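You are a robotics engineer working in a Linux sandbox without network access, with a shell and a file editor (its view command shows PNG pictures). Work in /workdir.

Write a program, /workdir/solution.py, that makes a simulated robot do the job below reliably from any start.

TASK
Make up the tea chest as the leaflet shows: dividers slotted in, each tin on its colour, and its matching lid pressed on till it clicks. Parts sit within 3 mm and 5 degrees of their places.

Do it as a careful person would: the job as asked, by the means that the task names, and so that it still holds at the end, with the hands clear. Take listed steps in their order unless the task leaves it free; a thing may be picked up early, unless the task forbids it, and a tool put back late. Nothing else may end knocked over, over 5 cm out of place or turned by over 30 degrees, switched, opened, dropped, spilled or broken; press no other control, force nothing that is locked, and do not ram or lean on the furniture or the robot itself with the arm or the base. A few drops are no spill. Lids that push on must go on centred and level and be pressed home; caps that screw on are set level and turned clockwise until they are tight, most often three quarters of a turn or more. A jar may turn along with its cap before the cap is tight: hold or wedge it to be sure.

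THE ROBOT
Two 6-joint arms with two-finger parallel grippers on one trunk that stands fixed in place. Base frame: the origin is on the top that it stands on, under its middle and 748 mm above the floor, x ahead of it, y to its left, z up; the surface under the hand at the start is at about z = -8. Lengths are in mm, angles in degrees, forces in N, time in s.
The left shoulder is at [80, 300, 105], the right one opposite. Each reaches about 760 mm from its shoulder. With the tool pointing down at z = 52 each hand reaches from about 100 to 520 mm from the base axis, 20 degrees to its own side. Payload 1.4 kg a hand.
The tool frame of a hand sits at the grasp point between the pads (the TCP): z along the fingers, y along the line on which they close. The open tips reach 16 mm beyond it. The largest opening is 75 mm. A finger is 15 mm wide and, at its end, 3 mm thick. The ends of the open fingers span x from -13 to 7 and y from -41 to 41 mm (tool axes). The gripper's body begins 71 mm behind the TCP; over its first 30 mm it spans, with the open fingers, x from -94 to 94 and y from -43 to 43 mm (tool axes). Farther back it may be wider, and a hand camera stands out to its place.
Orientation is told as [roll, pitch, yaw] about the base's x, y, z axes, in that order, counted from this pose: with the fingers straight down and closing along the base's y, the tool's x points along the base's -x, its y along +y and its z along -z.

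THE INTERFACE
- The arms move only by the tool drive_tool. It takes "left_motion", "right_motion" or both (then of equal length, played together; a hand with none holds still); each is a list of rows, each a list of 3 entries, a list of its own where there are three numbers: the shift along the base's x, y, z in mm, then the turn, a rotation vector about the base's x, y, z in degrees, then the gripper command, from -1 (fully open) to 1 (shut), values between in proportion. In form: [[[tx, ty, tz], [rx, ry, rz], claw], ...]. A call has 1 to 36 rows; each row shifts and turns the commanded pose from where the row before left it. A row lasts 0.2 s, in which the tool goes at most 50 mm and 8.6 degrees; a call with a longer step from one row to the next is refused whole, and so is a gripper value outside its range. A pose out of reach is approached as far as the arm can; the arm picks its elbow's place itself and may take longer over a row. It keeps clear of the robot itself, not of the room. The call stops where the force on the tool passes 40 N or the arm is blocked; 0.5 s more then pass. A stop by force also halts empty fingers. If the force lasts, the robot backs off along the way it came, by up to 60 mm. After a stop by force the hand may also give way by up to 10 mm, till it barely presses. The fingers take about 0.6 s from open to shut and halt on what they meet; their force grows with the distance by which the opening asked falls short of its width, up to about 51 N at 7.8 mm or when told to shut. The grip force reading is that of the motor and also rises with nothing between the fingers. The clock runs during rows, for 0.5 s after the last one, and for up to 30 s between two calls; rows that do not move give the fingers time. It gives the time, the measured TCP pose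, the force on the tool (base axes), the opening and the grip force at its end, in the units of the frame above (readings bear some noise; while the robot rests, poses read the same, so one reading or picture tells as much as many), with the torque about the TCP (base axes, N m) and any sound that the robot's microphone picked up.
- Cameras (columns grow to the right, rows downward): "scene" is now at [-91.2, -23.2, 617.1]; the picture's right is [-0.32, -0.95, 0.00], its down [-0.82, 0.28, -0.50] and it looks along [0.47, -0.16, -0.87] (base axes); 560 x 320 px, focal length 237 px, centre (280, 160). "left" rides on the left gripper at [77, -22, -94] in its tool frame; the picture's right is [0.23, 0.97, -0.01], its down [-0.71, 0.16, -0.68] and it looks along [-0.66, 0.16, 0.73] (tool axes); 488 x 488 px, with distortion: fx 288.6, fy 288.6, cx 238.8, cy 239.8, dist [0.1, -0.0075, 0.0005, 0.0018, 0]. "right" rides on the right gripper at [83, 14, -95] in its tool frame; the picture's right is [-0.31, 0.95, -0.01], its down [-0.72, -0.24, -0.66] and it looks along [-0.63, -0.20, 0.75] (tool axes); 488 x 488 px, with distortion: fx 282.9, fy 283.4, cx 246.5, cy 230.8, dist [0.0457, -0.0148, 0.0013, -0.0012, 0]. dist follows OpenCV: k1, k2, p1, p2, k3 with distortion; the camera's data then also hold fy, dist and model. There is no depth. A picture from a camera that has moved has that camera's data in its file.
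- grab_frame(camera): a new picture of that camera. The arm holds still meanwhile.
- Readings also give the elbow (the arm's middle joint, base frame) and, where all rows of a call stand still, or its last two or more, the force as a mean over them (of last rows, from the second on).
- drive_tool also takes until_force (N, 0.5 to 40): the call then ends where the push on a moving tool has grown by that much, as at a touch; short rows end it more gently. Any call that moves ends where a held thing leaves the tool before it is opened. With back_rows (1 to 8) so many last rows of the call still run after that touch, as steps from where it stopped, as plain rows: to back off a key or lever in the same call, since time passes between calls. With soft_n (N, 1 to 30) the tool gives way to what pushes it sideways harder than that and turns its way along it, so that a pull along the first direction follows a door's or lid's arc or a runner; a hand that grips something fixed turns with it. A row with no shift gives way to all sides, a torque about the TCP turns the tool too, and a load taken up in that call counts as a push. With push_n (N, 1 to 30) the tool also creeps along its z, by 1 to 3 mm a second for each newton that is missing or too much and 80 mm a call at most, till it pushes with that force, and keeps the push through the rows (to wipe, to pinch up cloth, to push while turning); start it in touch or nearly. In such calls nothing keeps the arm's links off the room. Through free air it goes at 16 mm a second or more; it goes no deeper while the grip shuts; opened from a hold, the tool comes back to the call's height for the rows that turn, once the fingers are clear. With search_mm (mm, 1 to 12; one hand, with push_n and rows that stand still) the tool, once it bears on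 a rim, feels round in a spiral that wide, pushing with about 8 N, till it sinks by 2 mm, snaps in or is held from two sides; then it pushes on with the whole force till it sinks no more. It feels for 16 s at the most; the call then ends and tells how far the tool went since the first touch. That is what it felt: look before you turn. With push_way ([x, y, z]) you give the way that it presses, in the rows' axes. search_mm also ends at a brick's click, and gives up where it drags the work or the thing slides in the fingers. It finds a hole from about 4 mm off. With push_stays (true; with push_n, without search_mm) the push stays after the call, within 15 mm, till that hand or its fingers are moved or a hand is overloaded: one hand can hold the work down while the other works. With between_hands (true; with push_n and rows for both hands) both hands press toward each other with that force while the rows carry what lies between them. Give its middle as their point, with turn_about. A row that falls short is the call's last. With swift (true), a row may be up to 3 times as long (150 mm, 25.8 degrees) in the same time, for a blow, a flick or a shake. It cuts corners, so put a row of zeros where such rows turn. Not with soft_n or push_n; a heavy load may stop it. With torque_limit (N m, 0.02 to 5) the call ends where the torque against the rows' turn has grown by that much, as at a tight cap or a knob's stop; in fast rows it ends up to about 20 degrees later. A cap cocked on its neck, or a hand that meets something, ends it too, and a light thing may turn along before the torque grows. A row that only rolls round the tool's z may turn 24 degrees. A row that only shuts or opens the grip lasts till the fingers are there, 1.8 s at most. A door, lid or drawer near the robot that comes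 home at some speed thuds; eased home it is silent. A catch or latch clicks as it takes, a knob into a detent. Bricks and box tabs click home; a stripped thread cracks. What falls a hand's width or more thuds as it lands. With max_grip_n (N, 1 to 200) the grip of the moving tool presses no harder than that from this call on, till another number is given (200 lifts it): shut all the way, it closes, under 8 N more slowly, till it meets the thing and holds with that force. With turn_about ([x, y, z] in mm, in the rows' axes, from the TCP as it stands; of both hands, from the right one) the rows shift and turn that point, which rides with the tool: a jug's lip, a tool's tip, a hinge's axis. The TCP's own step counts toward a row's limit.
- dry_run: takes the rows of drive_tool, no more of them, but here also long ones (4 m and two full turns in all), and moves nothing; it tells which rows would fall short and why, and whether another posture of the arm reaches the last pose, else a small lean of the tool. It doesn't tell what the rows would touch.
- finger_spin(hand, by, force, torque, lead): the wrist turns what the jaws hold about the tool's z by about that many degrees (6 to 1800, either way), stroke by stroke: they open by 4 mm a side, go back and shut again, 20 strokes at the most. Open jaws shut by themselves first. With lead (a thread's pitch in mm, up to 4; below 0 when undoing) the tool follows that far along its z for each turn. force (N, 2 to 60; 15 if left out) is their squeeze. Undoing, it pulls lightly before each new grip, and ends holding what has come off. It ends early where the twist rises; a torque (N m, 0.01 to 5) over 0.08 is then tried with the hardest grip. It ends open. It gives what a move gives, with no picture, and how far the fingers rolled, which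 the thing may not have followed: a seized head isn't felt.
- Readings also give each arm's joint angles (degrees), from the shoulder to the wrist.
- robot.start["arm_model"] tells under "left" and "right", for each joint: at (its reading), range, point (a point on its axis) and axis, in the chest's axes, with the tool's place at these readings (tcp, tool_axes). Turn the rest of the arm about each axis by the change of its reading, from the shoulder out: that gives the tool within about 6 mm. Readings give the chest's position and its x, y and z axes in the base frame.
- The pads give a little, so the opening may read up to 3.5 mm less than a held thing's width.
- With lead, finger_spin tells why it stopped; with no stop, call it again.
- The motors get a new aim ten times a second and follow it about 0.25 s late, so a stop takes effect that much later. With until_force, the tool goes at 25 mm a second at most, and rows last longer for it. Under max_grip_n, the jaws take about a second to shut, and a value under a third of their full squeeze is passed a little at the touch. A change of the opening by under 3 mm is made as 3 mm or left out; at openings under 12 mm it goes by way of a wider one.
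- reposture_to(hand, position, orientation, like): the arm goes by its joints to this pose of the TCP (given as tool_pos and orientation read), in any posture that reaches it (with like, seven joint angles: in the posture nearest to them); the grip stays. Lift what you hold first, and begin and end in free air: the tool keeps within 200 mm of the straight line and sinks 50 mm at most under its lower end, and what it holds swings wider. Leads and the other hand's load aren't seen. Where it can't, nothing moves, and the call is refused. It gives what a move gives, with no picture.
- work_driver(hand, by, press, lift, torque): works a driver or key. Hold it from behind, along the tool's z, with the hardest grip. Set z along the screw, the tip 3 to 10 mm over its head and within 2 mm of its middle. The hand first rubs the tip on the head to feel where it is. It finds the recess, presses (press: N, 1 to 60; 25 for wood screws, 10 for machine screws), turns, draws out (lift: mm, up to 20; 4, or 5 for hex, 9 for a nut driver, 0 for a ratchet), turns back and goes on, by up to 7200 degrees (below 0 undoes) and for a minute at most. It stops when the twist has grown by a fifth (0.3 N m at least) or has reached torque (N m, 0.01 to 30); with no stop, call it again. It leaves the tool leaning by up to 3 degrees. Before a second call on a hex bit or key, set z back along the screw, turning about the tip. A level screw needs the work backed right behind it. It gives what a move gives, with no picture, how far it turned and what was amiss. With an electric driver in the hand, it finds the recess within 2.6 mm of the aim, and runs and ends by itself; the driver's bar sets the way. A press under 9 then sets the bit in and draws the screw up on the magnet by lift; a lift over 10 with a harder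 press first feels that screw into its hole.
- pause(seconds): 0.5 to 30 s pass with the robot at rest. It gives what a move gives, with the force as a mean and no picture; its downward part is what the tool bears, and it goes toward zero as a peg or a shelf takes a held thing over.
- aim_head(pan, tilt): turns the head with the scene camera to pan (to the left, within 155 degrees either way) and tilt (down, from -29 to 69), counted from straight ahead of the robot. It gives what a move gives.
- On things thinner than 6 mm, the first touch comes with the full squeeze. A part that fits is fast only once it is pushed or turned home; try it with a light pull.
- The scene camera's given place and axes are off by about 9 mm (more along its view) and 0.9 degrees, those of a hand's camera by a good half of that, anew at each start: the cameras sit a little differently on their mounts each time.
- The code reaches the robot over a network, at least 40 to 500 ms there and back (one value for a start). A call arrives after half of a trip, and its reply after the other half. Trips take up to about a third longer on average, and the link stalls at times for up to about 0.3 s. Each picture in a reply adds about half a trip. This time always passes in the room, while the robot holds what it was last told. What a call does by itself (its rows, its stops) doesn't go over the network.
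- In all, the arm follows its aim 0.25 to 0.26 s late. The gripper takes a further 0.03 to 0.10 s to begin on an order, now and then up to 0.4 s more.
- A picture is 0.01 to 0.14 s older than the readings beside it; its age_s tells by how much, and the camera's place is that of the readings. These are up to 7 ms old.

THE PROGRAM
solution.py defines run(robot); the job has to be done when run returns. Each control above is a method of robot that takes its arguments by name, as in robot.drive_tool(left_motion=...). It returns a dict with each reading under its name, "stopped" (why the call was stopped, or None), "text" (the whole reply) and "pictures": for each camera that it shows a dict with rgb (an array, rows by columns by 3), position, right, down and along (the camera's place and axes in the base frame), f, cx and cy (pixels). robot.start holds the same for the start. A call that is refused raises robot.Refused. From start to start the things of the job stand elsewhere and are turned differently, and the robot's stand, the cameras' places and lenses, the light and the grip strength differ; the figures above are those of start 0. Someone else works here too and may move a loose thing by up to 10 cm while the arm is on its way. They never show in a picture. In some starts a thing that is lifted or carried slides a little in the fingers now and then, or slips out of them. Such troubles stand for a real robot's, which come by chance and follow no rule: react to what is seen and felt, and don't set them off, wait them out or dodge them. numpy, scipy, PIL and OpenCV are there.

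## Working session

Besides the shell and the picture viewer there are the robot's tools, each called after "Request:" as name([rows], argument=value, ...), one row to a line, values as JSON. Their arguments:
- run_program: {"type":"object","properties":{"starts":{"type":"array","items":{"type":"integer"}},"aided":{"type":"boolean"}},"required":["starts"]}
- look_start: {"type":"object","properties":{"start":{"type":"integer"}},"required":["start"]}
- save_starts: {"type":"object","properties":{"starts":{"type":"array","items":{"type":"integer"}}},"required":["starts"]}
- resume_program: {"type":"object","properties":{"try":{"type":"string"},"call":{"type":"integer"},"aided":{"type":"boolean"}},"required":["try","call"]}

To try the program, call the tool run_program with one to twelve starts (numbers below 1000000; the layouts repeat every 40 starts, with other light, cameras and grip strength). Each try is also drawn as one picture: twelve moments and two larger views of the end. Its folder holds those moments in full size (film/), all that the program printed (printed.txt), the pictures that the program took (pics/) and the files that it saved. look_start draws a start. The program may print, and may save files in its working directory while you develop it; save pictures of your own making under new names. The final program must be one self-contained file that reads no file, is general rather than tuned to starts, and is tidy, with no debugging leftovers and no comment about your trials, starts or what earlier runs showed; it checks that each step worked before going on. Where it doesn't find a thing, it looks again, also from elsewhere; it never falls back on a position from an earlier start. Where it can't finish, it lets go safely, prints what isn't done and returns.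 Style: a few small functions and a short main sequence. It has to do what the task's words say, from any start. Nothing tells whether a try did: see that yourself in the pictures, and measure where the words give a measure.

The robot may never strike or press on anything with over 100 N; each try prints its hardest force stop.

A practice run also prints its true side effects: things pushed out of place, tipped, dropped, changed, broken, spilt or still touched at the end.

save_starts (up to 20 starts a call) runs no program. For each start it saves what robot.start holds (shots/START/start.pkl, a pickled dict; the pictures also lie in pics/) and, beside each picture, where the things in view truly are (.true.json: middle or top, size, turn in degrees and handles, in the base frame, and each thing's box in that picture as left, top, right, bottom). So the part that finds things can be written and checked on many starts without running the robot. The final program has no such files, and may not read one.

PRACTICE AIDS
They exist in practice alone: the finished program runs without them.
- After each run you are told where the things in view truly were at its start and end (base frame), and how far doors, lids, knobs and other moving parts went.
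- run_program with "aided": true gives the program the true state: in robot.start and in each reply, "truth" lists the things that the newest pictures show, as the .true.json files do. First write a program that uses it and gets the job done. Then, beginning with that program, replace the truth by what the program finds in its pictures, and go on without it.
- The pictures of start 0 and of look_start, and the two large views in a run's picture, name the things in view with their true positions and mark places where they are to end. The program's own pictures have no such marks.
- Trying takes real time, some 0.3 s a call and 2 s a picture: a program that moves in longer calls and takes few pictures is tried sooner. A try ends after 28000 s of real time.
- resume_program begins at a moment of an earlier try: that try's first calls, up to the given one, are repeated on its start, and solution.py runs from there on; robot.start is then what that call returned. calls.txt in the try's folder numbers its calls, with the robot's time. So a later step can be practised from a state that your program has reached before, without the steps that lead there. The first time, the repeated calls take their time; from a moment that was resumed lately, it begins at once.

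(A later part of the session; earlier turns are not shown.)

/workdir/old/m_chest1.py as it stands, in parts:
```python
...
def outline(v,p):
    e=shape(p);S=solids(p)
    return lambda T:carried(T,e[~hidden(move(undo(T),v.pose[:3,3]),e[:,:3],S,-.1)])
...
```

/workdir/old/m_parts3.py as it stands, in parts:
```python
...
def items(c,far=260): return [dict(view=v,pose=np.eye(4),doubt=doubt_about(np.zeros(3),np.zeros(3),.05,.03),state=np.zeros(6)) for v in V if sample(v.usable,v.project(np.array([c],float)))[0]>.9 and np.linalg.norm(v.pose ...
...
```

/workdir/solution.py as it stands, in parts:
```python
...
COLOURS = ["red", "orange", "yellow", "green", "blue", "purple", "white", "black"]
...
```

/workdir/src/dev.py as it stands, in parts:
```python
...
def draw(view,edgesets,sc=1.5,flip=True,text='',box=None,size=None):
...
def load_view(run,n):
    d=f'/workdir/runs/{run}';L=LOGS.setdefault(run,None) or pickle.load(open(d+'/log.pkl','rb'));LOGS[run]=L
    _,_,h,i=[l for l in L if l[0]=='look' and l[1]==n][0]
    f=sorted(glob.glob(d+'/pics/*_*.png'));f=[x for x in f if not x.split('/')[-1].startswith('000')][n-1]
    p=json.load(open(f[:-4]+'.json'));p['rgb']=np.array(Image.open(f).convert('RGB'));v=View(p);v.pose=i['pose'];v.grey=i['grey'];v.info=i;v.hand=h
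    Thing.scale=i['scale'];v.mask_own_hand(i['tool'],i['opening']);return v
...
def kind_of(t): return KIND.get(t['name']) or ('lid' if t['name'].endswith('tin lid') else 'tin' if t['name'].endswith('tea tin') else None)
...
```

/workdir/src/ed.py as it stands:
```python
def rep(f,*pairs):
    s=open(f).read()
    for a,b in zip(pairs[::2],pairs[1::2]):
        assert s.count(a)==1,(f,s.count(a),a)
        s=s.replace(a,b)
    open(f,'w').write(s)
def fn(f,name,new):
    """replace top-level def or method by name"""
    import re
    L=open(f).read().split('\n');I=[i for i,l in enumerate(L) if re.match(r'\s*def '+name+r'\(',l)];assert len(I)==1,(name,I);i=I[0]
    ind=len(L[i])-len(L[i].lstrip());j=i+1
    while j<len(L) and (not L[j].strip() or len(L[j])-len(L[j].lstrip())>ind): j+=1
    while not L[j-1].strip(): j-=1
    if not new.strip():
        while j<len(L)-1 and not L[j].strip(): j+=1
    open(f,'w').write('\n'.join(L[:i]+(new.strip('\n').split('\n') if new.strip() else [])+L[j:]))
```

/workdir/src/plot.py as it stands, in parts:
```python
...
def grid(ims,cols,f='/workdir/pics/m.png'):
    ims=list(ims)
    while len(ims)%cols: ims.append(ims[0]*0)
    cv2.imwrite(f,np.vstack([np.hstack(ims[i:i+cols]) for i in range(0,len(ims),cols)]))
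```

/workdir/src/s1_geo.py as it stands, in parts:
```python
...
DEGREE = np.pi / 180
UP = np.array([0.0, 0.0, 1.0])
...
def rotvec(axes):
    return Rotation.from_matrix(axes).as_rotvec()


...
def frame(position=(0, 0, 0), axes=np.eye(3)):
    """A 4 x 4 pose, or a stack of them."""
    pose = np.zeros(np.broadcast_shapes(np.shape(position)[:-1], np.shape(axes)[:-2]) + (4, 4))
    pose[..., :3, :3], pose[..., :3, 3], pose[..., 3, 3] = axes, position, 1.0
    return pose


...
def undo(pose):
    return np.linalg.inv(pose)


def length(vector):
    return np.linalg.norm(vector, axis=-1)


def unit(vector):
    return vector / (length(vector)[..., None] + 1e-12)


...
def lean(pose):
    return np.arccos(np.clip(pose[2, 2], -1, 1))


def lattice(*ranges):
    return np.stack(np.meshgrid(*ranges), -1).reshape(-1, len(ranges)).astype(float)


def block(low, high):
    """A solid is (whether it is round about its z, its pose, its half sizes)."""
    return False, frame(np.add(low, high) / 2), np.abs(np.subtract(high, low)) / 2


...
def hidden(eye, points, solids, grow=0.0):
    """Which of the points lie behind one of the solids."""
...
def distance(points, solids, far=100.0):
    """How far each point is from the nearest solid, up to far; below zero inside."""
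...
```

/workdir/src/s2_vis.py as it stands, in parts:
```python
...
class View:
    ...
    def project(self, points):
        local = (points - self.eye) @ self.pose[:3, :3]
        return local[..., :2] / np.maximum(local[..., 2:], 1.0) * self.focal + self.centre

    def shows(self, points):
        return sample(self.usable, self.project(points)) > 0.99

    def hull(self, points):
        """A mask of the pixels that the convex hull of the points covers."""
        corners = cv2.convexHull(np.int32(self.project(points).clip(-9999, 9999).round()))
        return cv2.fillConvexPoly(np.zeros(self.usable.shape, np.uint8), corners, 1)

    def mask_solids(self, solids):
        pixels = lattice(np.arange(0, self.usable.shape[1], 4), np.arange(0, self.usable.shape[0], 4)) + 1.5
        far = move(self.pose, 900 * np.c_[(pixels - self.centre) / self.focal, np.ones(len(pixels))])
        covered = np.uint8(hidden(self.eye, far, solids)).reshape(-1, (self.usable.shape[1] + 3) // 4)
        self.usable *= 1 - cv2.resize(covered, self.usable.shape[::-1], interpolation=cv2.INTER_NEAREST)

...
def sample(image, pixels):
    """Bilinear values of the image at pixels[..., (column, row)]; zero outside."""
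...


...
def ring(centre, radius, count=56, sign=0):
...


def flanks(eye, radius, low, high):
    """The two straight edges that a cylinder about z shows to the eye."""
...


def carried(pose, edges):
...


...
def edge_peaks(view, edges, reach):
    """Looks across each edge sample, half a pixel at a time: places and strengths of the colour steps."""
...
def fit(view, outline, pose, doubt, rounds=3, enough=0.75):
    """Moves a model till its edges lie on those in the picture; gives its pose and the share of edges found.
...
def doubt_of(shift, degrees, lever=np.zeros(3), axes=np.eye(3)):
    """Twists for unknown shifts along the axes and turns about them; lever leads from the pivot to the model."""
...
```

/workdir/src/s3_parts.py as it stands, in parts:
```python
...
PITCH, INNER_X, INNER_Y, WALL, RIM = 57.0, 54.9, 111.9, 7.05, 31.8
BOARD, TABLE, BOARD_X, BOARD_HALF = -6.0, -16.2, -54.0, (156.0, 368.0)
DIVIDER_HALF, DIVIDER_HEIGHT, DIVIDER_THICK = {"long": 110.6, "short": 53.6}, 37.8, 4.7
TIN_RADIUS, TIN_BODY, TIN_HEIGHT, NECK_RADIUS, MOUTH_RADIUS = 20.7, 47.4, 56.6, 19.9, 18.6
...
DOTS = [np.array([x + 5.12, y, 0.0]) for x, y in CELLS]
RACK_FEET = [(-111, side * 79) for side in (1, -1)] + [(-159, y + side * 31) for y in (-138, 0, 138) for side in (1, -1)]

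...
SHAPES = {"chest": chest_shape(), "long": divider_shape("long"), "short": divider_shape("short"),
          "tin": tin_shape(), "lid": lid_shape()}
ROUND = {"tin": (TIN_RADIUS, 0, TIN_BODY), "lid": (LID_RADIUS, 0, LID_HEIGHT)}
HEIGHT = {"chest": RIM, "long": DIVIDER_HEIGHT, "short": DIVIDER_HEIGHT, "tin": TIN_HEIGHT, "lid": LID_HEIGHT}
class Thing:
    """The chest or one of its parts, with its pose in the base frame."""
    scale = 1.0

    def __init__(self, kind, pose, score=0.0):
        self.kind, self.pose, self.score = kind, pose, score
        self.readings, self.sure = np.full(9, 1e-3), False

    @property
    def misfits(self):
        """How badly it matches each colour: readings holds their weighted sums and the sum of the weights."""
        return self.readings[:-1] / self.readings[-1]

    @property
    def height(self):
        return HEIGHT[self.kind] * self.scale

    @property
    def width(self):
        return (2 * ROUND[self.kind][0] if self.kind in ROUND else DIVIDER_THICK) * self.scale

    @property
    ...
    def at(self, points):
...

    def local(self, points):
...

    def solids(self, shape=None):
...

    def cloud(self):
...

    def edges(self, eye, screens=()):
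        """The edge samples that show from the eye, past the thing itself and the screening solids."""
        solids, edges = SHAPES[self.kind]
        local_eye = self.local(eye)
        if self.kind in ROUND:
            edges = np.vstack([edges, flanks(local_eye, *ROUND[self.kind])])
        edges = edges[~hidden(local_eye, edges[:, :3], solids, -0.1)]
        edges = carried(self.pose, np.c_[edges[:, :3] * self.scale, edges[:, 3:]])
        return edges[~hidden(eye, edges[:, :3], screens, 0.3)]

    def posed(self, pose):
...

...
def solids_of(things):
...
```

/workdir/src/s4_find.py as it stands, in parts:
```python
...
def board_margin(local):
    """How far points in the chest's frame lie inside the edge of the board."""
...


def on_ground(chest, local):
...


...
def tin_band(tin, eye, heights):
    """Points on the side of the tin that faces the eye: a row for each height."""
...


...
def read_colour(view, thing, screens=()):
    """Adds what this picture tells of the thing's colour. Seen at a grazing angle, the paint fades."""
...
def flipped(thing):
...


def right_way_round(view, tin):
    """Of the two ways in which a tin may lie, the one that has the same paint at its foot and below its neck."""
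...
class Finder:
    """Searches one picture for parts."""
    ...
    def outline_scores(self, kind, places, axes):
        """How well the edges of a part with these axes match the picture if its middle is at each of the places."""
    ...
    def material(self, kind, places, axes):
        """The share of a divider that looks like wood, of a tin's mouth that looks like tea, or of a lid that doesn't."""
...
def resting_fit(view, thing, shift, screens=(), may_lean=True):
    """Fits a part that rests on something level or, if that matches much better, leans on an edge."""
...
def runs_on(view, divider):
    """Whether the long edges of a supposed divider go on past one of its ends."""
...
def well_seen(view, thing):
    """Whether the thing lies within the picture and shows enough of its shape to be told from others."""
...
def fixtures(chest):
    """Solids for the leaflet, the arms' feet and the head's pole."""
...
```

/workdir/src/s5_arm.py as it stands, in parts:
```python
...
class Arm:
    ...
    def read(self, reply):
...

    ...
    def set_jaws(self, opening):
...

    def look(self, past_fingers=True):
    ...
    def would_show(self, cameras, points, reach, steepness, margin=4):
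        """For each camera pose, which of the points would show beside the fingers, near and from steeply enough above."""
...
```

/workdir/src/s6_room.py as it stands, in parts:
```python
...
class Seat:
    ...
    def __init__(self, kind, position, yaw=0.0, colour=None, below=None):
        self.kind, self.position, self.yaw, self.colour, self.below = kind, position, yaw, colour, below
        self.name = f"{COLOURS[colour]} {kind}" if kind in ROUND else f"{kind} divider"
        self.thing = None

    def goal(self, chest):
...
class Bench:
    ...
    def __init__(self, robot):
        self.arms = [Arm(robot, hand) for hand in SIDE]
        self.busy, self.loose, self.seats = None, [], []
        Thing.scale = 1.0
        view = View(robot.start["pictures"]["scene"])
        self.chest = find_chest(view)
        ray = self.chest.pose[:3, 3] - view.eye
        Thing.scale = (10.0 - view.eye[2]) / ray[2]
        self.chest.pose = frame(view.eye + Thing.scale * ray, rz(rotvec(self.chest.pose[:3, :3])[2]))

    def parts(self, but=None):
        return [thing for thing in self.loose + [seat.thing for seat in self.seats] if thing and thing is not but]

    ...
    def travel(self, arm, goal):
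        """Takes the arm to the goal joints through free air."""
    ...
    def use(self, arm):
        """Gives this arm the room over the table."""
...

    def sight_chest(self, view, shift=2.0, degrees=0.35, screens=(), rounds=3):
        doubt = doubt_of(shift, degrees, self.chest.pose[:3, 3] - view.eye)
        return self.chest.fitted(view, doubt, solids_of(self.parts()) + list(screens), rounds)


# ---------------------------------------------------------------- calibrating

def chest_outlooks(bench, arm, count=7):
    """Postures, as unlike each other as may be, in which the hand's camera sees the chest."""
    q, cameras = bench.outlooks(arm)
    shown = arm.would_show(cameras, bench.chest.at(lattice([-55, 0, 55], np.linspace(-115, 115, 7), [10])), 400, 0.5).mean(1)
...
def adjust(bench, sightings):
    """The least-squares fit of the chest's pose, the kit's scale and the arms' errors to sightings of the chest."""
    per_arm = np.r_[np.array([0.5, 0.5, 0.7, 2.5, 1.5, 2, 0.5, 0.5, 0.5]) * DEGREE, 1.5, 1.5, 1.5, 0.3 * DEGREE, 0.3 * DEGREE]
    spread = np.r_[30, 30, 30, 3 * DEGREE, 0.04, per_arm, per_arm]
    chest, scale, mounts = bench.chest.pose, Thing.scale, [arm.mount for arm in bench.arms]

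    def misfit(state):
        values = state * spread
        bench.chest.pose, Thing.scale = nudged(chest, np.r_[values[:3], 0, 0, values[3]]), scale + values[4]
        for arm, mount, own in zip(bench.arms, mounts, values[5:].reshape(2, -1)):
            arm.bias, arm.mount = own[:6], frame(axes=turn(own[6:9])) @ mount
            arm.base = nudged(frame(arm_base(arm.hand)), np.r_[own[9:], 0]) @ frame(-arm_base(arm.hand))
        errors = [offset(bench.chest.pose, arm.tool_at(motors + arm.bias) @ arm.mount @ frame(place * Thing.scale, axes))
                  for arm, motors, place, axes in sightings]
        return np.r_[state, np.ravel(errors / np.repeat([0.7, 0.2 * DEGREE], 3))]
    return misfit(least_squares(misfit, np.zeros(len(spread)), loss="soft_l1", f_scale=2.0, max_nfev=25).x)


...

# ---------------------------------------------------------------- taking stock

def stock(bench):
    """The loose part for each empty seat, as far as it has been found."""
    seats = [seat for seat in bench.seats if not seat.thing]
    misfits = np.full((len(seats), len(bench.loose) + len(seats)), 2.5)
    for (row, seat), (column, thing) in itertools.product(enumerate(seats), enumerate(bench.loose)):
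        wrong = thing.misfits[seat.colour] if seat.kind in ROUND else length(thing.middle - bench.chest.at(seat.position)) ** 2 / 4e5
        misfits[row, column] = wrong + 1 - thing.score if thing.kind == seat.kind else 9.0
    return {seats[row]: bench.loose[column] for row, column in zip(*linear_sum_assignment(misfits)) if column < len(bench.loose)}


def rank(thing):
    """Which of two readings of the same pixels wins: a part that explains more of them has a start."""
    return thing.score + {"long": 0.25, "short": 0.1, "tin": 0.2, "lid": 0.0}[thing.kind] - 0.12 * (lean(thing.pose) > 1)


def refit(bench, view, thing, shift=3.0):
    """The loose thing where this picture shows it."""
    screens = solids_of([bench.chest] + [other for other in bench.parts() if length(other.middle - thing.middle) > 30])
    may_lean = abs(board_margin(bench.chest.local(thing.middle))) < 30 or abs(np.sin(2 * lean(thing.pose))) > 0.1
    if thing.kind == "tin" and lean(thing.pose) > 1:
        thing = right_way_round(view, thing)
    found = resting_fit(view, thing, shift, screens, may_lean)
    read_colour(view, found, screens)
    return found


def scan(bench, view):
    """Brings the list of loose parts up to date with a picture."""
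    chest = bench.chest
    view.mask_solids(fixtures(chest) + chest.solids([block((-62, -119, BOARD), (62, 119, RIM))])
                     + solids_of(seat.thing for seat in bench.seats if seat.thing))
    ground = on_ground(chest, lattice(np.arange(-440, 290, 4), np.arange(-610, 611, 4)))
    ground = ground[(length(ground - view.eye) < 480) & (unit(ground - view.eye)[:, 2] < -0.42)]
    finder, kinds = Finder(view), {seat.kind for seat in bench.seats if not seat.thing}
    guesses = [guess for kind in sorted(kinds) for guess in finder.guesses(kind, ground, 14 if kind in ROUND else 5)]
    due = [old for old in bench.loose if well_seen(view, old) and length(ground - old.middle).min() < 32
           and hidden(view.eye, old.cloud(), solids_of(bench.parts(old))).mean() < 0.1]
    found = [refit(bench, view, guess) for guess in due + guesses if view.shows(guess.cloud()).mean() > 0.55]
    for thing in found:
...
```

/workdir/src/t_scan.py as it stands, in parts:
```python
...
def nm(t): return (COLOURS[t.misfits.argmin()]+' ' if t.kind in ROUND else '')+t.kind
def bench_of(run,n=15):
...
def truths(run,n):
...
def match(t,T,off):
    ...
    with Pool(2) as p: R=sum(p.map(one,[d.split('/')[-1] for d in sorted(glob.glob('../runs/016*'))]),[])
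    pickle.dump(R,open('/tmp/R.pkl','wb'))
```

View /workdir/start0/pics/000_scene.png

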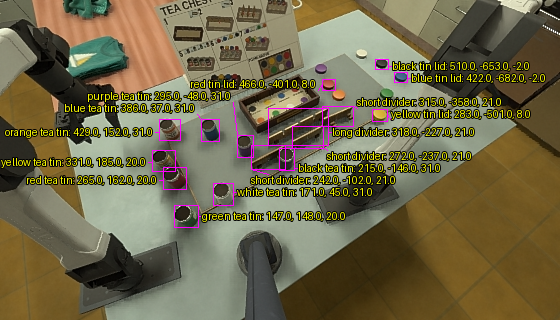

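```bash
cd /workdir/src; cp -r /workdir/src /workdir/old/src_016; cat > /tmp/e.py <<'EOF'
from ed import *
rep('s6_room.py',"np.r_[np.array([0.5, 0.5, 0.7, 2.5, 1.5, 2, 0.5, 0.5, 0.5]) * DEGREE, 1.5, 1.5, 1.5, 0.3 * DEGREE, 0.3 * DEGREE]",
 "np.r_[np.array([0.3, 0.3, 0.3, 3, 2, 2.5, 0.5, 0.5, 0.5]) * DEGREE, 8, 6, 3, 0.3 * DEGREE, 0.3 * DEGREE]")
s=open('s6_room.py').read()
s=s[:s.index('# ---------------------------------------------------------------- taking stock')]+'''# ---------------------------------------------------------------- taking stock

# For each kind, standing and on its side: the score from which a match is believed, and its start over rival matches.
LEAST_SCORE = {"long": (0.68, 0.6), "short": (0.65, 0.62), "tin": (0.58, 0.5), "lid": (0.64, 0.75)}
HEAD_START = {"long": (0.25, 0.15), "short": (0.1, 0.05), "tin": (0.2, 0.15), "lid": (0.0, -0.12)}


def stock(bench):
    """The loose part for each empty seat, as far as it has been found."""
    seats, things = bench.empty_seats(), [thing for thing in bench.loose if thing.sure]
    misfits = np.full((len(seats), len(things) + len(seats)), 4.5)
    for (row, seat), (column, thing) in itertools.product(enumerate(seats), enumerate(things)):
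        way = length(thing.middle - bench.chest.at(seat.position))
        wrong = thing.misfits[seat.colour] if seat.kind in ROUND else (way / 630) ** 2
        misfits[row, column] = wrong + 2 * (1 - thing.score) if thing.kind == seat.kind else 9.0
    return {seats[row]: things[column] for row, column in zip(*linear_sum_assignment(misfits)) if column < len(things)}


def rank(thing):
    return thing.score + HEAD_START[thing.kind][thing.on_side] + 0.3 * thing.sure


def clash(one, other):
    """Whether the two would take up the same room."""
    return any(distance(a.middle, b.solids()) < 10 or distance(a.cloud(), b.solids()).min() < -5 for a, b in ((one, other), (other, one)))


def refit(bench, view, thing, shift=3.0):
    """The loose thing where this picture shows it."""
    screens = solids_of([bench.chest] + [other for other in bench.parts() if other.sure and length(other.middle - thing.middle) > 30])
    may_lean = abs(board_margin(bench.chest.local(thing.middle))) < 30 or abs(np.sin(2 * lean(thing.pose))) > 0.1
    if thing.kind == "tin" and thing.on_side:
        thing = right_way_round(view, thing)
    found = resting_fit(view, thing, shift, screens, may_lean)
    read_colour(view, found, screens)
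    return found


def appraise(bench, finder, guess):
    """The refitted guess, scored by both its fine edges and its rough outline."""
    thing = refit(bench, finder.view, guess)
    thing.sure = well_seen(finder.view, thing) or guess.sure
    thing.score = (thing.score + finder.outline_scores(thing.kind, thing.middle[None], thing.pose[:3, :3])[0]) / 2
    return thing


def believable(finder, thing):
    if thing.kind in DIVIDER_HALF and (finder.material(thing.kind, thing.middle[None], thing.pose[:3, :3]) < 0.88
                                       or runs_on(finder.view, thing)):
        return False
    return thing.score > LEAST_SCORE[thing.kind][thing.on_side]


def scan(bench, view, reach=480.0):
    """Brings the list of loose parts up to date with a picture."""
    chest = bench.chest
    view.mask_solids(fixtures(chest) + chest.solids([CHEST_HULL]) + solids_of(seat.thing for seat in bench.seats if seat.thing))
    ground = on_ground(chest, lattice(np.arange(-460, 290, 4), np.arange(-620, 621, 4)))
    ground = ground[(length(ground - view.eye) < reach) & (unit(ground - view.eye)[:, 2] < -0.42)]
    finder, confirmed = Finder(view), []
    for old in list(bench.loose):
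        screened = hidden(view.eye, old.cloud(), solids_of(other for other in bench.parts(old) if other.sure)).mean()
        if well_seen(view, old) and length(ground - old.middle).min() < 32 and screened < 0.1:
            new = appraise(bench, finder, old)
            if believable(finder, new) or (old.sure and new.score > LEAST_SCORE[new.kind][new.on_side] - 0.08):
                old.pose, old.readings, old.score, old.sure = new.pose, new.readings, (old.score + new.score) / 2, True
                confirmed.append(old)
            else:
                bench.lose(old)
    guesses = [guess for kind in sorted({seat.kind for seat in bench.empty_seats()})
               for guess in finder.guesses(kind, ground, 14 if kind in ROUND else 5)
               if view.shows(guess.cloud()).mean() > 0.55 and not any(old.score > 0.75 and clash(guess, old) for old in confirmed)]
    fresh = [thing for thing in (appraise(bench, finder, guess) for guess in guesses) if believable(finder, thing)]
    kept, claimed = [], np.zeros(view.usable.shape, bool)
    for thing in sorted(bench.loose + fresh, key=rank, reverse=True):
        pixels = view.hull(thing.cloud()) * view.usable > 0
        if not any(clash(thing, other) for other in kept) and (thing not in fresh or claimed[pixels].mean() < 0.35):
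            kept.append(thing)
            claimed |= pixels
    bench.loose = kept


def take_stock(bench, looks):
    """Looks over the table, the likeliest places first, till a part is known for every empty seat."""
    outlooks, tried = {}, []
    for _ in range(looks):
        found = stock(bench)
        wanted = {seat.kind for seat in bench.empty_seats() if seat not in found}
        if not wanted:
            return
        glimpses = [thing for thing in bench.loose if not thing.sure and thing.kind in wanted and thing not in tried][:1]
        tried, choices = tried + glimpses, []
        for arm in bench.arms:
            if arm not in outlooks:
                arm.set_jaws(12.0)
                q, cameras = bench.outlooks(arm)
                outlooks[arm] = q, cameras, arm.would_show(cameras, bench.places, 420, 0.6, 25)
            q, cameras, shown = outlooks[arm]
            gain = shown @ bench.interest * (1.0 if arm is bench.busy else 0.4)
            for glimpse in glimpses:
                gain *= 1 + 3 * arm.would_show(cameras, glimpse.cloud()[::6], 400, 0.55, 10).all(1)
            choices.append((gain.max(), arm, q[gain.argmax()], shown[gain.argmax()]))
        _, arm, q, shown = max(choices, key=lambda choice: choice[0])
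        bench.use(arm)
        bench.travel(arm, q)
        bench.interest[shown] *= 0.2
        scan(bench, arm.look())
'''
open('s6_room.py','w').write(s)
rep('s6_room.py','''    def parts(self, but=None):
''','''        self.places = on_ground(self.chest, lattice(np.arange(-440, 270, 30), np.arange(-600, 601, 30))) + 15 * UP
        self.places = self.places[distance(self.places, fixtures(self.chest) + self.chest.solids([CHEST_HULL])) > 10]
        self.interest = 1 / (1 + length((self.chest.local(self.places)[:, :2] + [50, 0]) / [230, 500]) ** 6)

    def empty_seats(self):
        return [seat for seat in self.seats if not seat.thing]

    def lose(self, thing):
        """Forgets where the thing was, and makes the places round there worth another look."""
        self.loose = [other for other in self.loose if other is not thing]
        self.interest += thing.sure * (0.01 + 1 / (1 + length((self.places - thing.middle)[:, :2] / 120) ** 6))

    def parts(self, but=None):
''')
rep('s6_room.py','''rotvec(self.chest.pose[:3, :3])[2]))

''','''rotvec(self.chest.pose[:3, :3])[2]))
''')
fn('s6_room.py','sight_chest','''
    def sight_chest(self, view, shift=2.0, degrees=0.35, screens=(), rounds=3):
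        """The chest where this picture shows it, going by its own edges and those of its finished dividers."""
        rigid = [self.chest] + [seat.thing for seat in self.seats if seat.done and seat.kind in DIVIDER_HALF]
        edges = [thing.edges(view.eye, solids_of(other for other in [self.chest] + self.parts() if other is not thing) + list(screens))
                 for thing in rigid]
        edges = carried(undo(self.chest.pose), np.vstack(edges[:1] + [some[::3] for some in edges[1:]]))
        doubt = doubt_of(shift, degrees, self.chest.pose[:3, 3] - view.eye)
        return Thing("chest", *fit(view, lambda pose: carried(pose, edges), self.chest.pose, doubt, rounds))
''')
rep('s6_room.py',"        self.thing = None\n","        self.thing, self.done, self.clicked = None, False, False\n        self.outlook, self.allowance = None, np.zeros(3)\n")
rep('s3_parts.py','''    @property
    def middle(self):''','''    @property
    def on_side(self):
        return bool(abs(self.pose[2, 2]) < 0.55)

    @property
    def middle(self):''','''RACK_FEET =''','''CHEST_HULL = block((-INNER_X - WALL, -INNER_Y - WALL, BOARD), (INNER_X + WALL, INNER_Y + WALL, RIM))
RACK_FEET =''')
EOF
PYTHONPATH=. python /tmp/e.py
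cat > t_merge.py <<'EOF'
from t_scan import *
def one(run):
    b=bench_of(run);b.places=np.zeros((1,3));b.interest=np.zeros(1);O=pickle.load(open(f'../runs/{run}/off.pkl','rb'));out=[];t0=time.process_time();first=None;fs=set()
    for n in range(15,35):
        v=load_view(run,n);T=truths(run,n);scan(b,v);S=stock(b)
        m=lambda t:match(t,T,O['left']) or match(t,T,O['right'])
        for s,t in S.items():
            x=m(t)
            if (x and s.kind in ROUND and not x['name'].startswith(COLOURS[s.colour])) or (not x and any(y['name'].startswith(s.name.split()[0]) and kind_of(y)==s.kind for y in T)):
                k=(s.name,id(t))
                if k not in fs: fs.add(k);out.append(f'   n{n} WRONG {s.name} <- {x and x["name"]} {b.chest.local(t.middle).round()} ln{lean(t.pose)/DEGREE:.0f} s{t.score:.2f} m{t.misfits[s.colour or 0]:.1f}')
        if len(S)==20 and not first: first=n-14
    extra=[f'{nm(t)} {b.chest.local(t.middle).round()} ln{lean(t.pose)/DEGREE:.0f} s{t.score:.2f} {"S" if t.sure else "u"}' for t in b.loose if t not in S.values()]
    mm=[(round(t.misfits[s.colour],1),round(np.delete(t.misfits,s.colour).min(),1),s.name) for s,t in S.items() if s.kind in ROUND]
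    return f'{run} full@{first} cpu{(time.process_time()-t0)/20:.1f} missing {[s.name for s in b.seats if s not in S]} extra {extra} worst {[(float(a),float(c),d) for a,c,d in mm if c-a<2.5 or a>2.5]}\n'+'\n'.join(out)
if __name__=='__main__':
    cv2.setNumThreads(1)
    with Pool(2) as p:
        for r in p.map(one,[d.split('/')[-1] for d in sorted(glob.glob('../runs/016*'))]): print(r.rstrip())
EOF
export OMP_NUM_THREADS=1; time python t_merge.py
```

```text
016_start40 full@18 cpu3.0 missing [] extra ['long [-204. -128.   14.] ln9 s0.71 u', 'short [ 31. 370.   3.] ln3 s0.75 u'] worst [(0.6, 2.7, 'red tin'), (0.3, 2.3, 'black tin'), (0.4, 2.3, 'white tin'), (0.3, 2.7, 'black lid')]
016_start45 full@None cpu2.6 missing ['short divider'] extra ['short [-185.  133.   13.] ln1 s0.88 u', 'short [  26. -370.    1.] ln4 s0.82 u', 'short [-210. -147.   15.] ln6 s0.81 u'] worst [(0.1, 2.1, 'black tin'), (0.7, 2.2, 'white tin'), (0.5, 2.4, 'black lid'), (0.3, 2.4, 'white lid'), (0.6, 2.0, 'orange lid')]
   n15 WRONG blue lid <- None [ 109. -257.   -9.] ln1 s0.85 m0.1
   n15 WRONG black lid <- None [  61. -344.   -1.] ln4 s0.80 m0.3
   n17 WRONG red lid <- None [ -26. -338.    0.] ln1 s0.90 m0.9
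016_start53 full@None cpu2.8 missing ['blue tin'] extra ['blue tin [ 53. 168.  22.] ln0 s0.81 u', 'blue tin [-237.  217.    5.] ln84 s0.69 u'] worst [(0.2, 2.4, 'black tin'), (0.1, 2.0, 'white tin'), (2.6, 4.3, 'red lid'), (0.9, 3.3, 'black lid'), (1.2, 3.4, 'white lid'), (1.6, 1.6, 'orange lid')]
   n15 WRONG white tin <- None [-145.  -23.   15.] ln90 s0.51 m0.9
016_start55 full@16 cpu2.8 missing [] extra ['white tin [ 60. 350.  15.] ln101 s0.56 S', 'short [-120.  372.   -1.] ln13 s0.68 u'] worst [(1.0, 3.4, 'black tin'), (0.2, 2.6, 'white tin'), (3.0, 7.3, 'red lid')]
   n17 WRONG white tin <- None [-240.  146.    4.] ln90 s0.58 m1.2
   n21 WRONG yellow tin <- None [-240.  146.    4.] ln90 s0.58 m3.4
   n25 WRONG yellow tin <- white tea tin [  4. 353.  23.] ln1 s0.76 m2.7
   n25 WRONG white tin <- None [ 63. 341.  15.] ln91 s0.57 m0.6
016_start58 full@None cpu3.1 missing ['short divider'] extra ['short [-163. -137.   13.] ln2 s0.90 u', 'orange tin [ 74. 397.   5.] ln90 s0.55 S', 'long [-209.  161.   15.] ln4 s0.75 u', 'short [-20. 372.   1.] ln10 s0.79 u', 'short [-148.  372.    1.] ln13 s0.71 u', 'white tin [-240. -289.    5.] ln90 s0.58 u'] worst [(0.9, 2.0, 'black tin'), (2.6, 0.7, 'purple tin'), (0.5, 2.8, 'white tin'), (2.3, 2.2, 'green tin'), (2.1, 4.5, 'orange tin'), (0.8, 2.6, 'black lid'), (2.8, 3.3, 'white lid'), (1.2, 1.7, 'orange lid')]
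   n17 WRONG blue tin <- None [ 39. 177.  16.] ln90 s0.61 m1.6
   n18 WRONG white tin <- None [-185. -346.   15.] ln91 s0.51 m2.2
   n19 WRONG purple tin <- None [-185. -346.   15.] ln91 s0.51 m3.5
   n23 WRONG blue tin <- None [-176. -344.   15.] ln88 s0.50 m3.0
   n25 WRONG purple tin <- None [ 73. 399.   5.] ln90 s0.52 m0.7
   n26 WRONG green tin <- None [-176. -344.   15.] ln88 s0.50 m3.5
   n27 WRONG green tin <- None [-235.  247.    5.] ln98 s0.59 m3.0
   n29 WRONG green tin <- None [-246.  245.    5.] ln90 s0.62 m2.3
   n33 WRONG purple tin <- None [-184. -326.   15.] ln90 s0.58 m2.6
016_start62 full@12 cpu3.2 missing [] extra ['short [-144.  369.    3.] ln0 s0.67 u', 'red lid [106. 204.   5.] ln81 s0.77 u', 'red lid [-70. 368.   5.] ln87 s0.76 u'] worst [(0.3, 2.4, 'black tin'), (0.4, 2.4, 'black lid'), (1.0, 2.6, 'white lid'), (1.1, 2.0, 'orange lid')]
   n15 WRONG short divider <- None [-116.  -59.   13.] ln0 s0.76 m1.0
016_start65 full@8 cpu3.2 missing [] extra ['yellow tin [-202.  170.   27.] ln1 s0.86 S', 'long [-120. -370.    3.] ln9 s0.74 u', 'long [-210. -236.   14.] ln1 s0.74 u', 'long [-212.   28.    3.] ln1 s0.71 u', 'white tin [-237. -159.    5.] ln91 s0.60 u'] worst [(2.1, 1.5, 'yellow tin'), (0.0, 2.2, 'black tin'), (0.7, 2.0, 'white tin'), (0.7, 2.4, 'orange lid')]
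   n15 WRONG white tin <- None [-174.   12.   16.] ln90 s0.60 m0.3
   n18 WRONG purple tin <- blue tea tin [ 58. 299.  23.] ln1 s0.58 m2.1
   n19 WRONG white tin <- None [  66. -345.   16.] ln95 s0.50 m0.4
   n27 WRONG yellow tin <- white tea tin [ -2. 153.  24.] ln0 s0.76 m2.1
   n33 WRONG white tin <- None [-182.  345.   16.] ln86 s0.47 m0.4
   n34 WRONG white tin <- None [-181. -334.   16.] ln89 s0.58 m0.7
016_start67 full@9 cpu2.8 missing [] extra ['white tin [-183. -335.   16.] ln90 s0.55 S', 'white tin [-142.  387.    5.] ln90 s0.47 S', 'short [ 37. 372.   3.] ln10 s0.82 u', 'short [-210. -205.    3.] ln0 s0.73 u'] worst [(0.4, 2.3, 'black tin'), (0.2, 2.4, 'white tin'), (2.1, 4.5, 'orange tin'), (1.2, 3.5, 'black lid'), (0.6, 2.8, 'white lid'), (0.5, 2.7, 'orange lid')]
   n15 WRONG black tin <- None [-138. -105.   15.] ln90 s0.50 m0.8
   n16 WRONG black tin <- None [-137.   30.   16.] ln90 s0.54 m1.0
016_start70 full@11 cpu2.6 missing [] extra ['orange tin [-461. -160.    6.] ln90 s0.55 S'] worst [(0.3, 2.7, 'yellow tin'), (0.3, 2.5, 'black tin'), (1.2, 2.9, 'black lid'), (1.2, 3.5, 'white lid'), (0.6, 2.4, 'orange lid')]
   n18 WRONG orange tin <- None [-461. -160.    6.] ln90 s0.55 m1.9
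   n20 WRONG yellow tin <- None [-461. -160.    6.] ln90 s0.55 m2.2
   n22 WRONG red tin <- None [-461. -160.    6.] ln90 s0.55 m2.7
016_start74 full@18 cpu3.1 missing [] extra ['long [-38. 373.   4.] ln9 s0.86 u'] worst [(0.2, 2.3, 'black tin'), (0.6, 2.6, 'black lid'), (0.8, 3.0, 'white lid')]
   n15 WRONG white tin <- None [  37. -336.   14.] ln90 s0.54 m1.8
   n18 WRONG white tin <- None [-235.  146.    9.] ln91 s0.59 m0.2
real	5m50.024s
user	9m40.955s
sys	0m5.575s
```

```bash
cd /workdir/src; export OMP_NUM_THREADS=1; cat > t3.py <<'EOF'
from t_scan import *
R=pickle.load(open('/tmp/R.pkl','rb'))
L=[r for r in R if r[2].kind=='tin' and r[2].on_side and r[2].sure]
tr=[r for r in L if r[3]];print(len(tr),len(L))
up=[r for r in R if r[2].kind=='tin' and not r[2].on_side and r[2].sure and r[3]]
ims=[]
for r in tr[:14]+up[::45][:7]:
    v=load_view(r[0],r[1]);t=r[2]
    ims.append(draw(v,[t.edges(v.eye)[::4]],box=(v.project(t.middle),283*50/length(t.middle-v.eye)),size=200,text=f'{r[0][-2:]} {r[1]} {t.score:.2f} {r[3]["name"][:6]}'))
grid(ims,7)
EOF
python t3.py
```

```text
41 574
```

View /workdir/pics/m.png

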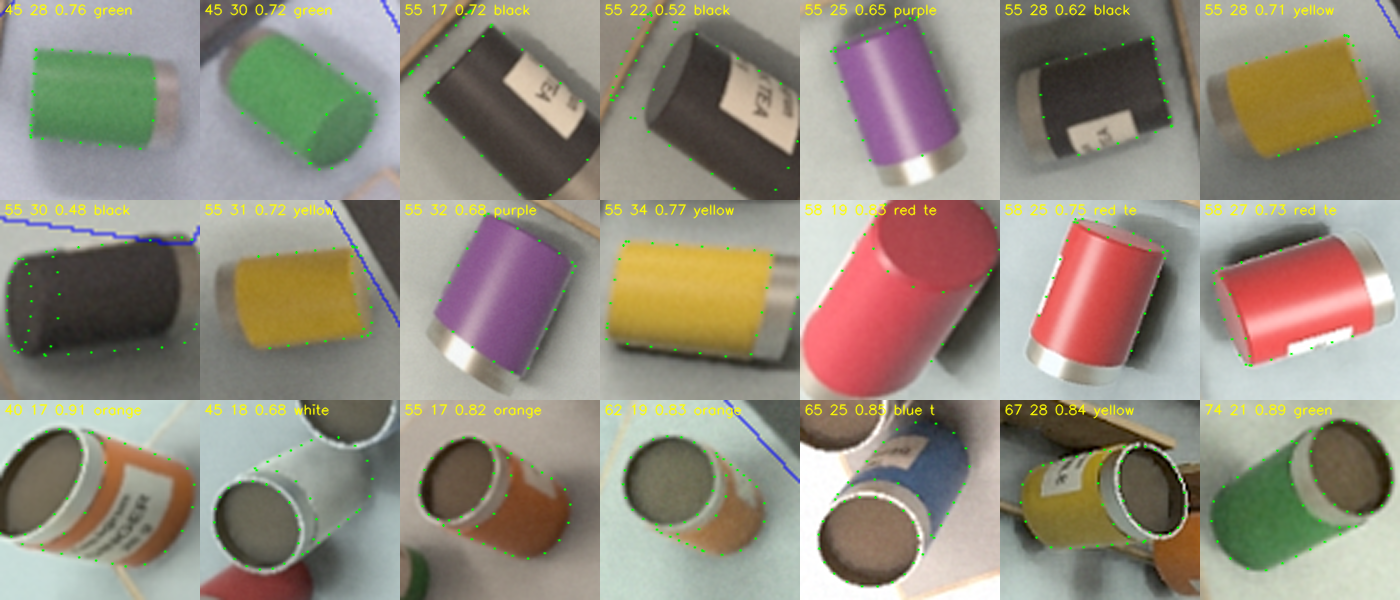

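```bash
cd /workdir/src; export OMP_NUM_THREADS=1; cat > /tmp/e.py <<'EOF'
from ed import *
rep('s3_parts.py','''            edges = np.vstack([edges, flanks(local_eye, *ROUND[self.kind])])
''','''            edges = np.vstack([edges, flanks(local_eye, *ROUND[self.kind])])
        if self.kind == "tin" and local_eye[2] < TIN_HEIGHT + 0.2 * length(local_eye):
            edges = np.vstack([edges, ring(TIN_HEIGHT * UP, NECK_RADIUS), flanks(local_eye, NECK_RADIUS, TIN_BODY, TIN_HEIGHT)])
''')
EOF
PYTHONPATH=. python /tmp/e.py
cat > t3.py <<'EOF'
from t_scan import *
R=pickle.load(open('/tmp/R.pkl','rb'))
L=[r for r in R if r[2].kind=='tin' and r[2].on_side and r[2].sure and r[2].score>.45]
def mismatch(view,guess):
    lab = sample(view.lab, view.project(tin_band(guess, view.eye, np.array([3, 6, TIN_BODY - 6, TIN_BODY - 3]))))
    return length(lab[:2] - lab[2:]).mean()
def one(r):
    v=load_view(r[0],r[1]);t=r[2]
    others=[x[2] for x in R if x[:2]==r[:2] and x[2].score>.72 and not x[2].on_side]
    h=v.hull(t.cloud())>0
    if others and not r[3] and np.max([v.hull(o.cloud()) for o in others],0)[h].mean()>.35: return None
    fs=[resting_fit(v,g,5.0,(),False) for g in (t,flipped(t))]
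    t=max(fs,key=lambda f:f.score-mismatch(v,f)/100)
    le=t.local(v.eye);fl=flanks(le,*ROUND['tin']);G=[fl[:len(fl)//2],fl[len(fl)//2:],ring(0*UP,TIN_RADIUS),ring(TIN_BODY*UP,NECK_RADIUS+.8),ring(TIN_HEIGHT*UP,NECK_RADIUS)];sc=[]
    for e in G:
        e=e[~hidden(le,e[:,:3],SHAPES['tin'][0],-.1)];e=carried(t.pose,np.c_[e[:,:3]*t.scale,e[:,3:]]);sc.append(edge_peaks(v,e,1)[1].max(1).mean())
    f=Finder(v);lab = sample(v.lab, v.project(tin_band(t, v.eye, np.array([TIN_BODY-3,TIN_BODY+4]))))
    return r[0],r[1],t,r[3] and r[3]['name'],np.r_[t.score,f.outline_scores('tin',t.middle[None],t.pose[:3,:3]),mismatch(v,t),length(lab[0]-lab[1]).mean(),sc]
if __name__=='__main__':
  with Pool(2) as p: X=[x for x in p.map(one,L) if x]
  pickle.dump(X,open('/tmp/X.pkl','wb'))
  for tr in (1,0):
    F=np.array([x[4] for x in X if bool(x[3])==tr]);print(len(F));print(np.percentile(np.c_[F,F[:,4:].min(1),F[:,3]/F[:,2]],[0,5,25,50,75,95,100],axis=0))
EOF
time python t3.py
```

```text
41
[[ 0.43  0.58  1.57 16.24  0.52  0.39  0.47  0.29  0.04  0.04  0.73]
 [ 0.51  0.61  2.18 18.19  0.62  0.75  0.54  0.49  0.54  0.37  3.21]
 [ 0.65  0.7   2.74 33.6   0.82  0.9   0.76  0.8   0.7   0.55  7.  ]
 [ 0.71  0.76  3.62 44.51  0.96  0.94  0.84  0.94  0.86  0.7  12.  ]
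 [ 0.76  0.81  5.05 54.42  0.99  0.96  0.92  0.98  0.92  0.81 14.45]
 [ 0.81  0.86 14.8  60.47  0.99  0.98  0.96  0.99  0.97  0.87 22.64]
 [ 0.82  0.87 24.88 62.74  0.99  0.99  0.96  0.99  0.99  0.91 29.23]]
91
[[ 0.31  0.45  0.98  0.58  0.03  0.02  0.03  0.02  0.13  0.02  0.02]
 [ 0.33  0.5   1.38  1.07  0.06  0.05  0.12  0.07  0.18  0.03  0.08]
 [ 0.42  0.52  4.03  1.81  0.2   0.26  0.26  0.17  0.34  0.08  0.29]
 [ 0.48  0.55 13.32  6.57  0.55  0.59  0.45  0.3   0.57  0.17  0.55]
 [ 0.52  0.61 30.7  15.47  0.9   0.92  0.85  0.44  0.8   0.3   0.91]
 [ 0.59  0.67 39.15 30.38  0.98  0.99  0.98  0.73  0.94  0.41  2.51]
 [ 0.7   0.83 56.08 59.21  0.99  0.99  0.99  0.99  0.99  0.73 16.4 ]]
real	0m10.782s
user	0m19.521s
sys	0m1.156s
```

```bash
cd /workdir/src; export OMP_NUM_THREADS=1; cat > t2.py <<'EOF'
from t3 import *
X=pickle.load(open('/tmp/X.pkl','rb'));ims=[]
for r in X:
    q=r[4][3]/r[4][2]
    if (r[3] and (q<3.5 or r[4][0]<.58)) or (not r[3] and q>2):
        v=load_view(r[0],r[1]);t=r[2]
        ims.append(draw(v,[t.edges(v.eye)[::3]],box=(v.project(t.middle),283*55/length(t.middle-v.eye)),size=200,text=f'{r[0][-2:]} {r[1]} {r[3] and r[3][:6]}\n{r[4][:4].round(1)}'))
grid(ims,7)
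print({r[3] for r in X})
F=[]
for r in R:
    if r[3] and r[3]['name']=='white tea tin' and r[2].sure:
        v=load_view(r[0],r[1]);t=r[2];lab = sample(v.lab, v.project(tin_band(t, v.eye, np.array([TIN_BODY-3,TIN_BODY+4]))))
        if unit(t.local(v.eye))[2]<.8:F.append([mismatch(v,t),length(lab[0]-lab[1]).mean()])
print(np.percentile(F,[0,25,50,75,100],axis=0).T)
EOF
python t2.py
```

```text
{None, 'black tea tin', 'red tea tin', 'green tea tin', 'yellow tea tin', 'white tea tin', 'purple tea tin'}
[[ 1.53  4.68 13.71 20.04 26.62]
 [ 3.75  8.25 12.37 25.59 46.7 ]]
```

View /workdir/pics/m.png

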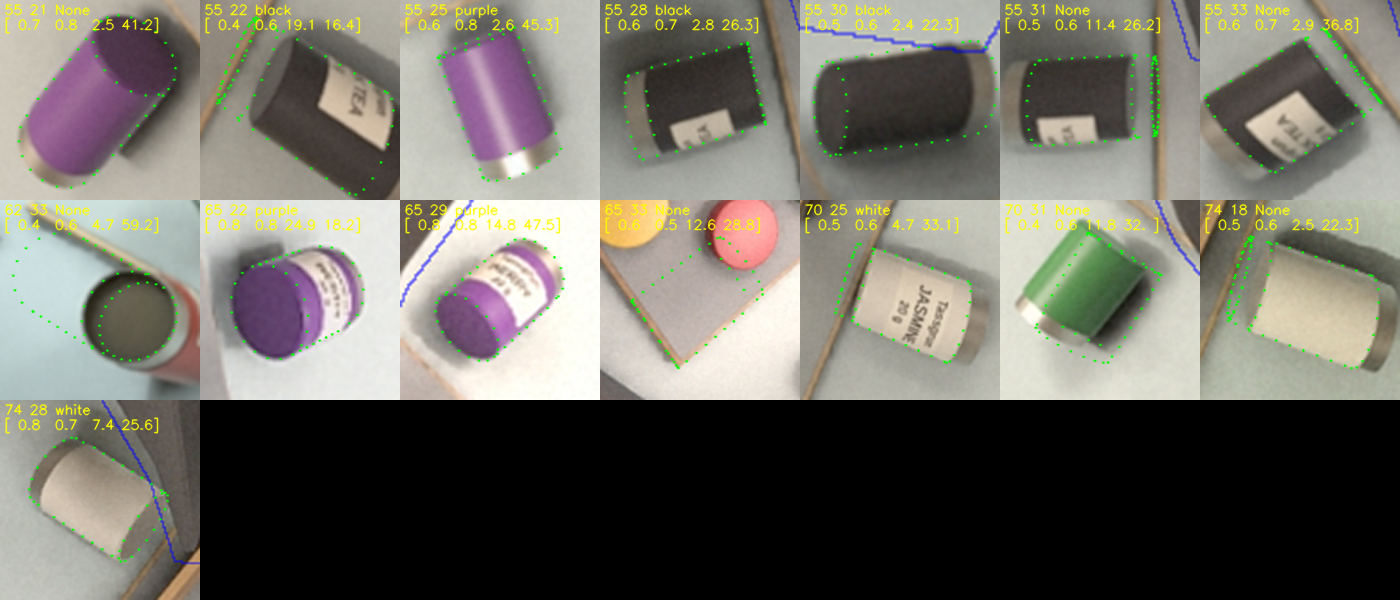

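```bash
cd /workdir/src; export OMP_NUM_THREADS=1; cat > /tmp/e.py <<'EOF'
from ed import *
fn('s4_find.py','right_way_round','''
def paint_match(view, tin):
    """How much more the colour changes at the ends of the tin's painted body than from one end of it to the other."""
    lab = sample(view.lab, view.project(tin_band(tin, view.eye, np.array([-2.5, 2.5, TIN_BODY - 2.5, TIN_BODY + 3]))))
    foot, body, neck = np.median(length(np.diff(lab, axis=0)), 1)
    return (neck + 0.3 * min(foot, neck)) / (body + 3)


def both_ways_round(view, tin):
    """A lying tin with its neck at either end, shifted along itself till its body covers the paint."""
    ways = [max((way.posed(way.pose @ frame(shift * UP)) for shift in np.arange(-12, 13, 1.5)),
                key=lambda guess: paint_match(view, guess)) for way in (tin, flipped(tin))]
    return [way for way in ways if paint_match(view, way) > 1.2]
''')
fn('s4_find.py','well_seen','''
def telling(thing, eyes):
    """From which of the eyes the thing shows enough of its shape to be told from others."""
    way = np.abs(unit(thing.local(eyes) - HEIGHT[thing.kind] / 2 * UP))
    if thing.kind == "tin":
        return (way[..., 2] > 0.22) & (way[..., 2] < 0.97)
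    return way[..., 2] > 0.45 if thing.kind == "lid" else way[..., 1] > 0.15


def well_seen(view, thing):
    """Whether the thing lies within the picture and shows from a telling side."""
    share = view.shows(thing.cloud()).mean()
    if thing.kind in ROUND:
        return share > 0.9 and telling(thing, view.eye)
    ends = thing.at(lattice([-1.03, 1.03], [0], [0.2, 0.9]) * [DIVIDER_HALF[thing.kind], 0, DIVIDER_HEIGHT])
    return share > 0.7 and view.shows(ends).all() and telling(thing, view.eye)
''')
rep('s6_room.py','''    if thing.kind == "tin" and thing.on_side:
        thing = right_way_round(view, thing)
''','',
'''    thing = refit(bench, finder.view, guess)
''','''    guesses = both_ways_round(finder.view, guess) if guess.kind == "tin" and guess.on_side else [guess]
    if not guesses:
        return Thing(guess.kind, guess.pose)
    thing = max((refit(bench, finder.view, guess) for guess in guesses), key=rank)
''',
'''        return False
    return thing.score >''','''        return False
    if thing.kind == "tin" and thing.on_side and paint_match(finder.view, thing) < 1.3:
        return False
    return thing.score >''',
'"tin": (0.58, 0.5)','"tin": (0.58, 0.6)',
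"gain *= 1 + 3 * arm.would_show(cameras, glimpse.cloud()[::6], 400, 0.55, 10).all(1)",
"gain *= 1 + 3 * telling(glimpse, cameras[:, :3, 3]) * arm.would_show(cameras, glimpse.cloud()[::6], 400, 0.55, 10).all(1)")
EOF
PYTHONPATH=. python /tmp/e.py; (time python t_merge.py) > /tmp/merge.txt 2>&1 &
sleep 1; ls /workdir/shots/6/pics; python -c "
import json;d=json.load(open('/workdir/shots/6/pics/000_scene.true.json'));print(d.keys());print(d['things'][:2])"; cat fake.py t.py
```

```text
000_left.json
000_left.png
000_left.true.json
000_right.json
000_right.png
000_right.true.json
000_scene.json
000_scene.png
000_scene.true.json
dict_keys(['time_s', 'things'])
[{'name': 'long divider', 'centre': [275.0, 52.0, 23.0], 'size': [223.0, 5.0, 38.0], 'yaw': 94.0, 'tilt': 0, 'foot_top_z': [3.0, 42.0], 'box': [250, 137, 331, 153]}, {'name': 'short divider', 'centre': [216.0, 186.0, 23.0], 'size': [108.0, 5.0, 38.0], 'yaw': 94.0, 'tilt': 0, 'foot_top_z': [3.0, 42.0], 'box': [218, 150, 258, 161]}]
from dev import *
from s6_room import *
import time
class R: pass
for s in (6,0,9):
    r=R();r.start=pickle.load(open(f'../shots/{s}/start.pkl','rb'));Thing.scale=1;t=time.time();b=Bench(r)
    for a in b.arms: print(s,Thing.scale,len(b.outlooks(a)[0]),(np.array(b.chest_outlooks(a))/DEGREE).round()[:3].tolist(),time.time()-t)
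from dev import *
from s8_job import *
import sys
class R: pass
s=int(sys.argv[1])
def nm(t): return (COLOURS[t.misfits.argmin()]+' ' if t.kind in ROUND else '')+t.kind
r=R();r.start=pickle.load(open(f'../shots/{s}/start.pkl','rb'));b=Bench(r);b.seats=leaflet_steps([0,4,2,7,5,6,3,1]);run=f'011_start{s}'
ims=[]
for n in range(95,106):
    v=load_view(run,n);b.chest.pose=v.info['chest'];a=R();a.look=lambda:v;old=list(b.loose);g=scan(b,a)
    new=[t for t in b.loose if t not in old]
    print(n,v.grey,[(nm(t),t.middle.round(),round(float(t.misfits.min()),1)) for t in new])
    ims+=[draw(v,[np.vstack([np.zeros((0,7))]+[t.edges(v.eye)[::2] for t in new]),b.chest.edges(v.eye)[::2]],sc=0.9,text=str(n))]
grid(ims,4)
```

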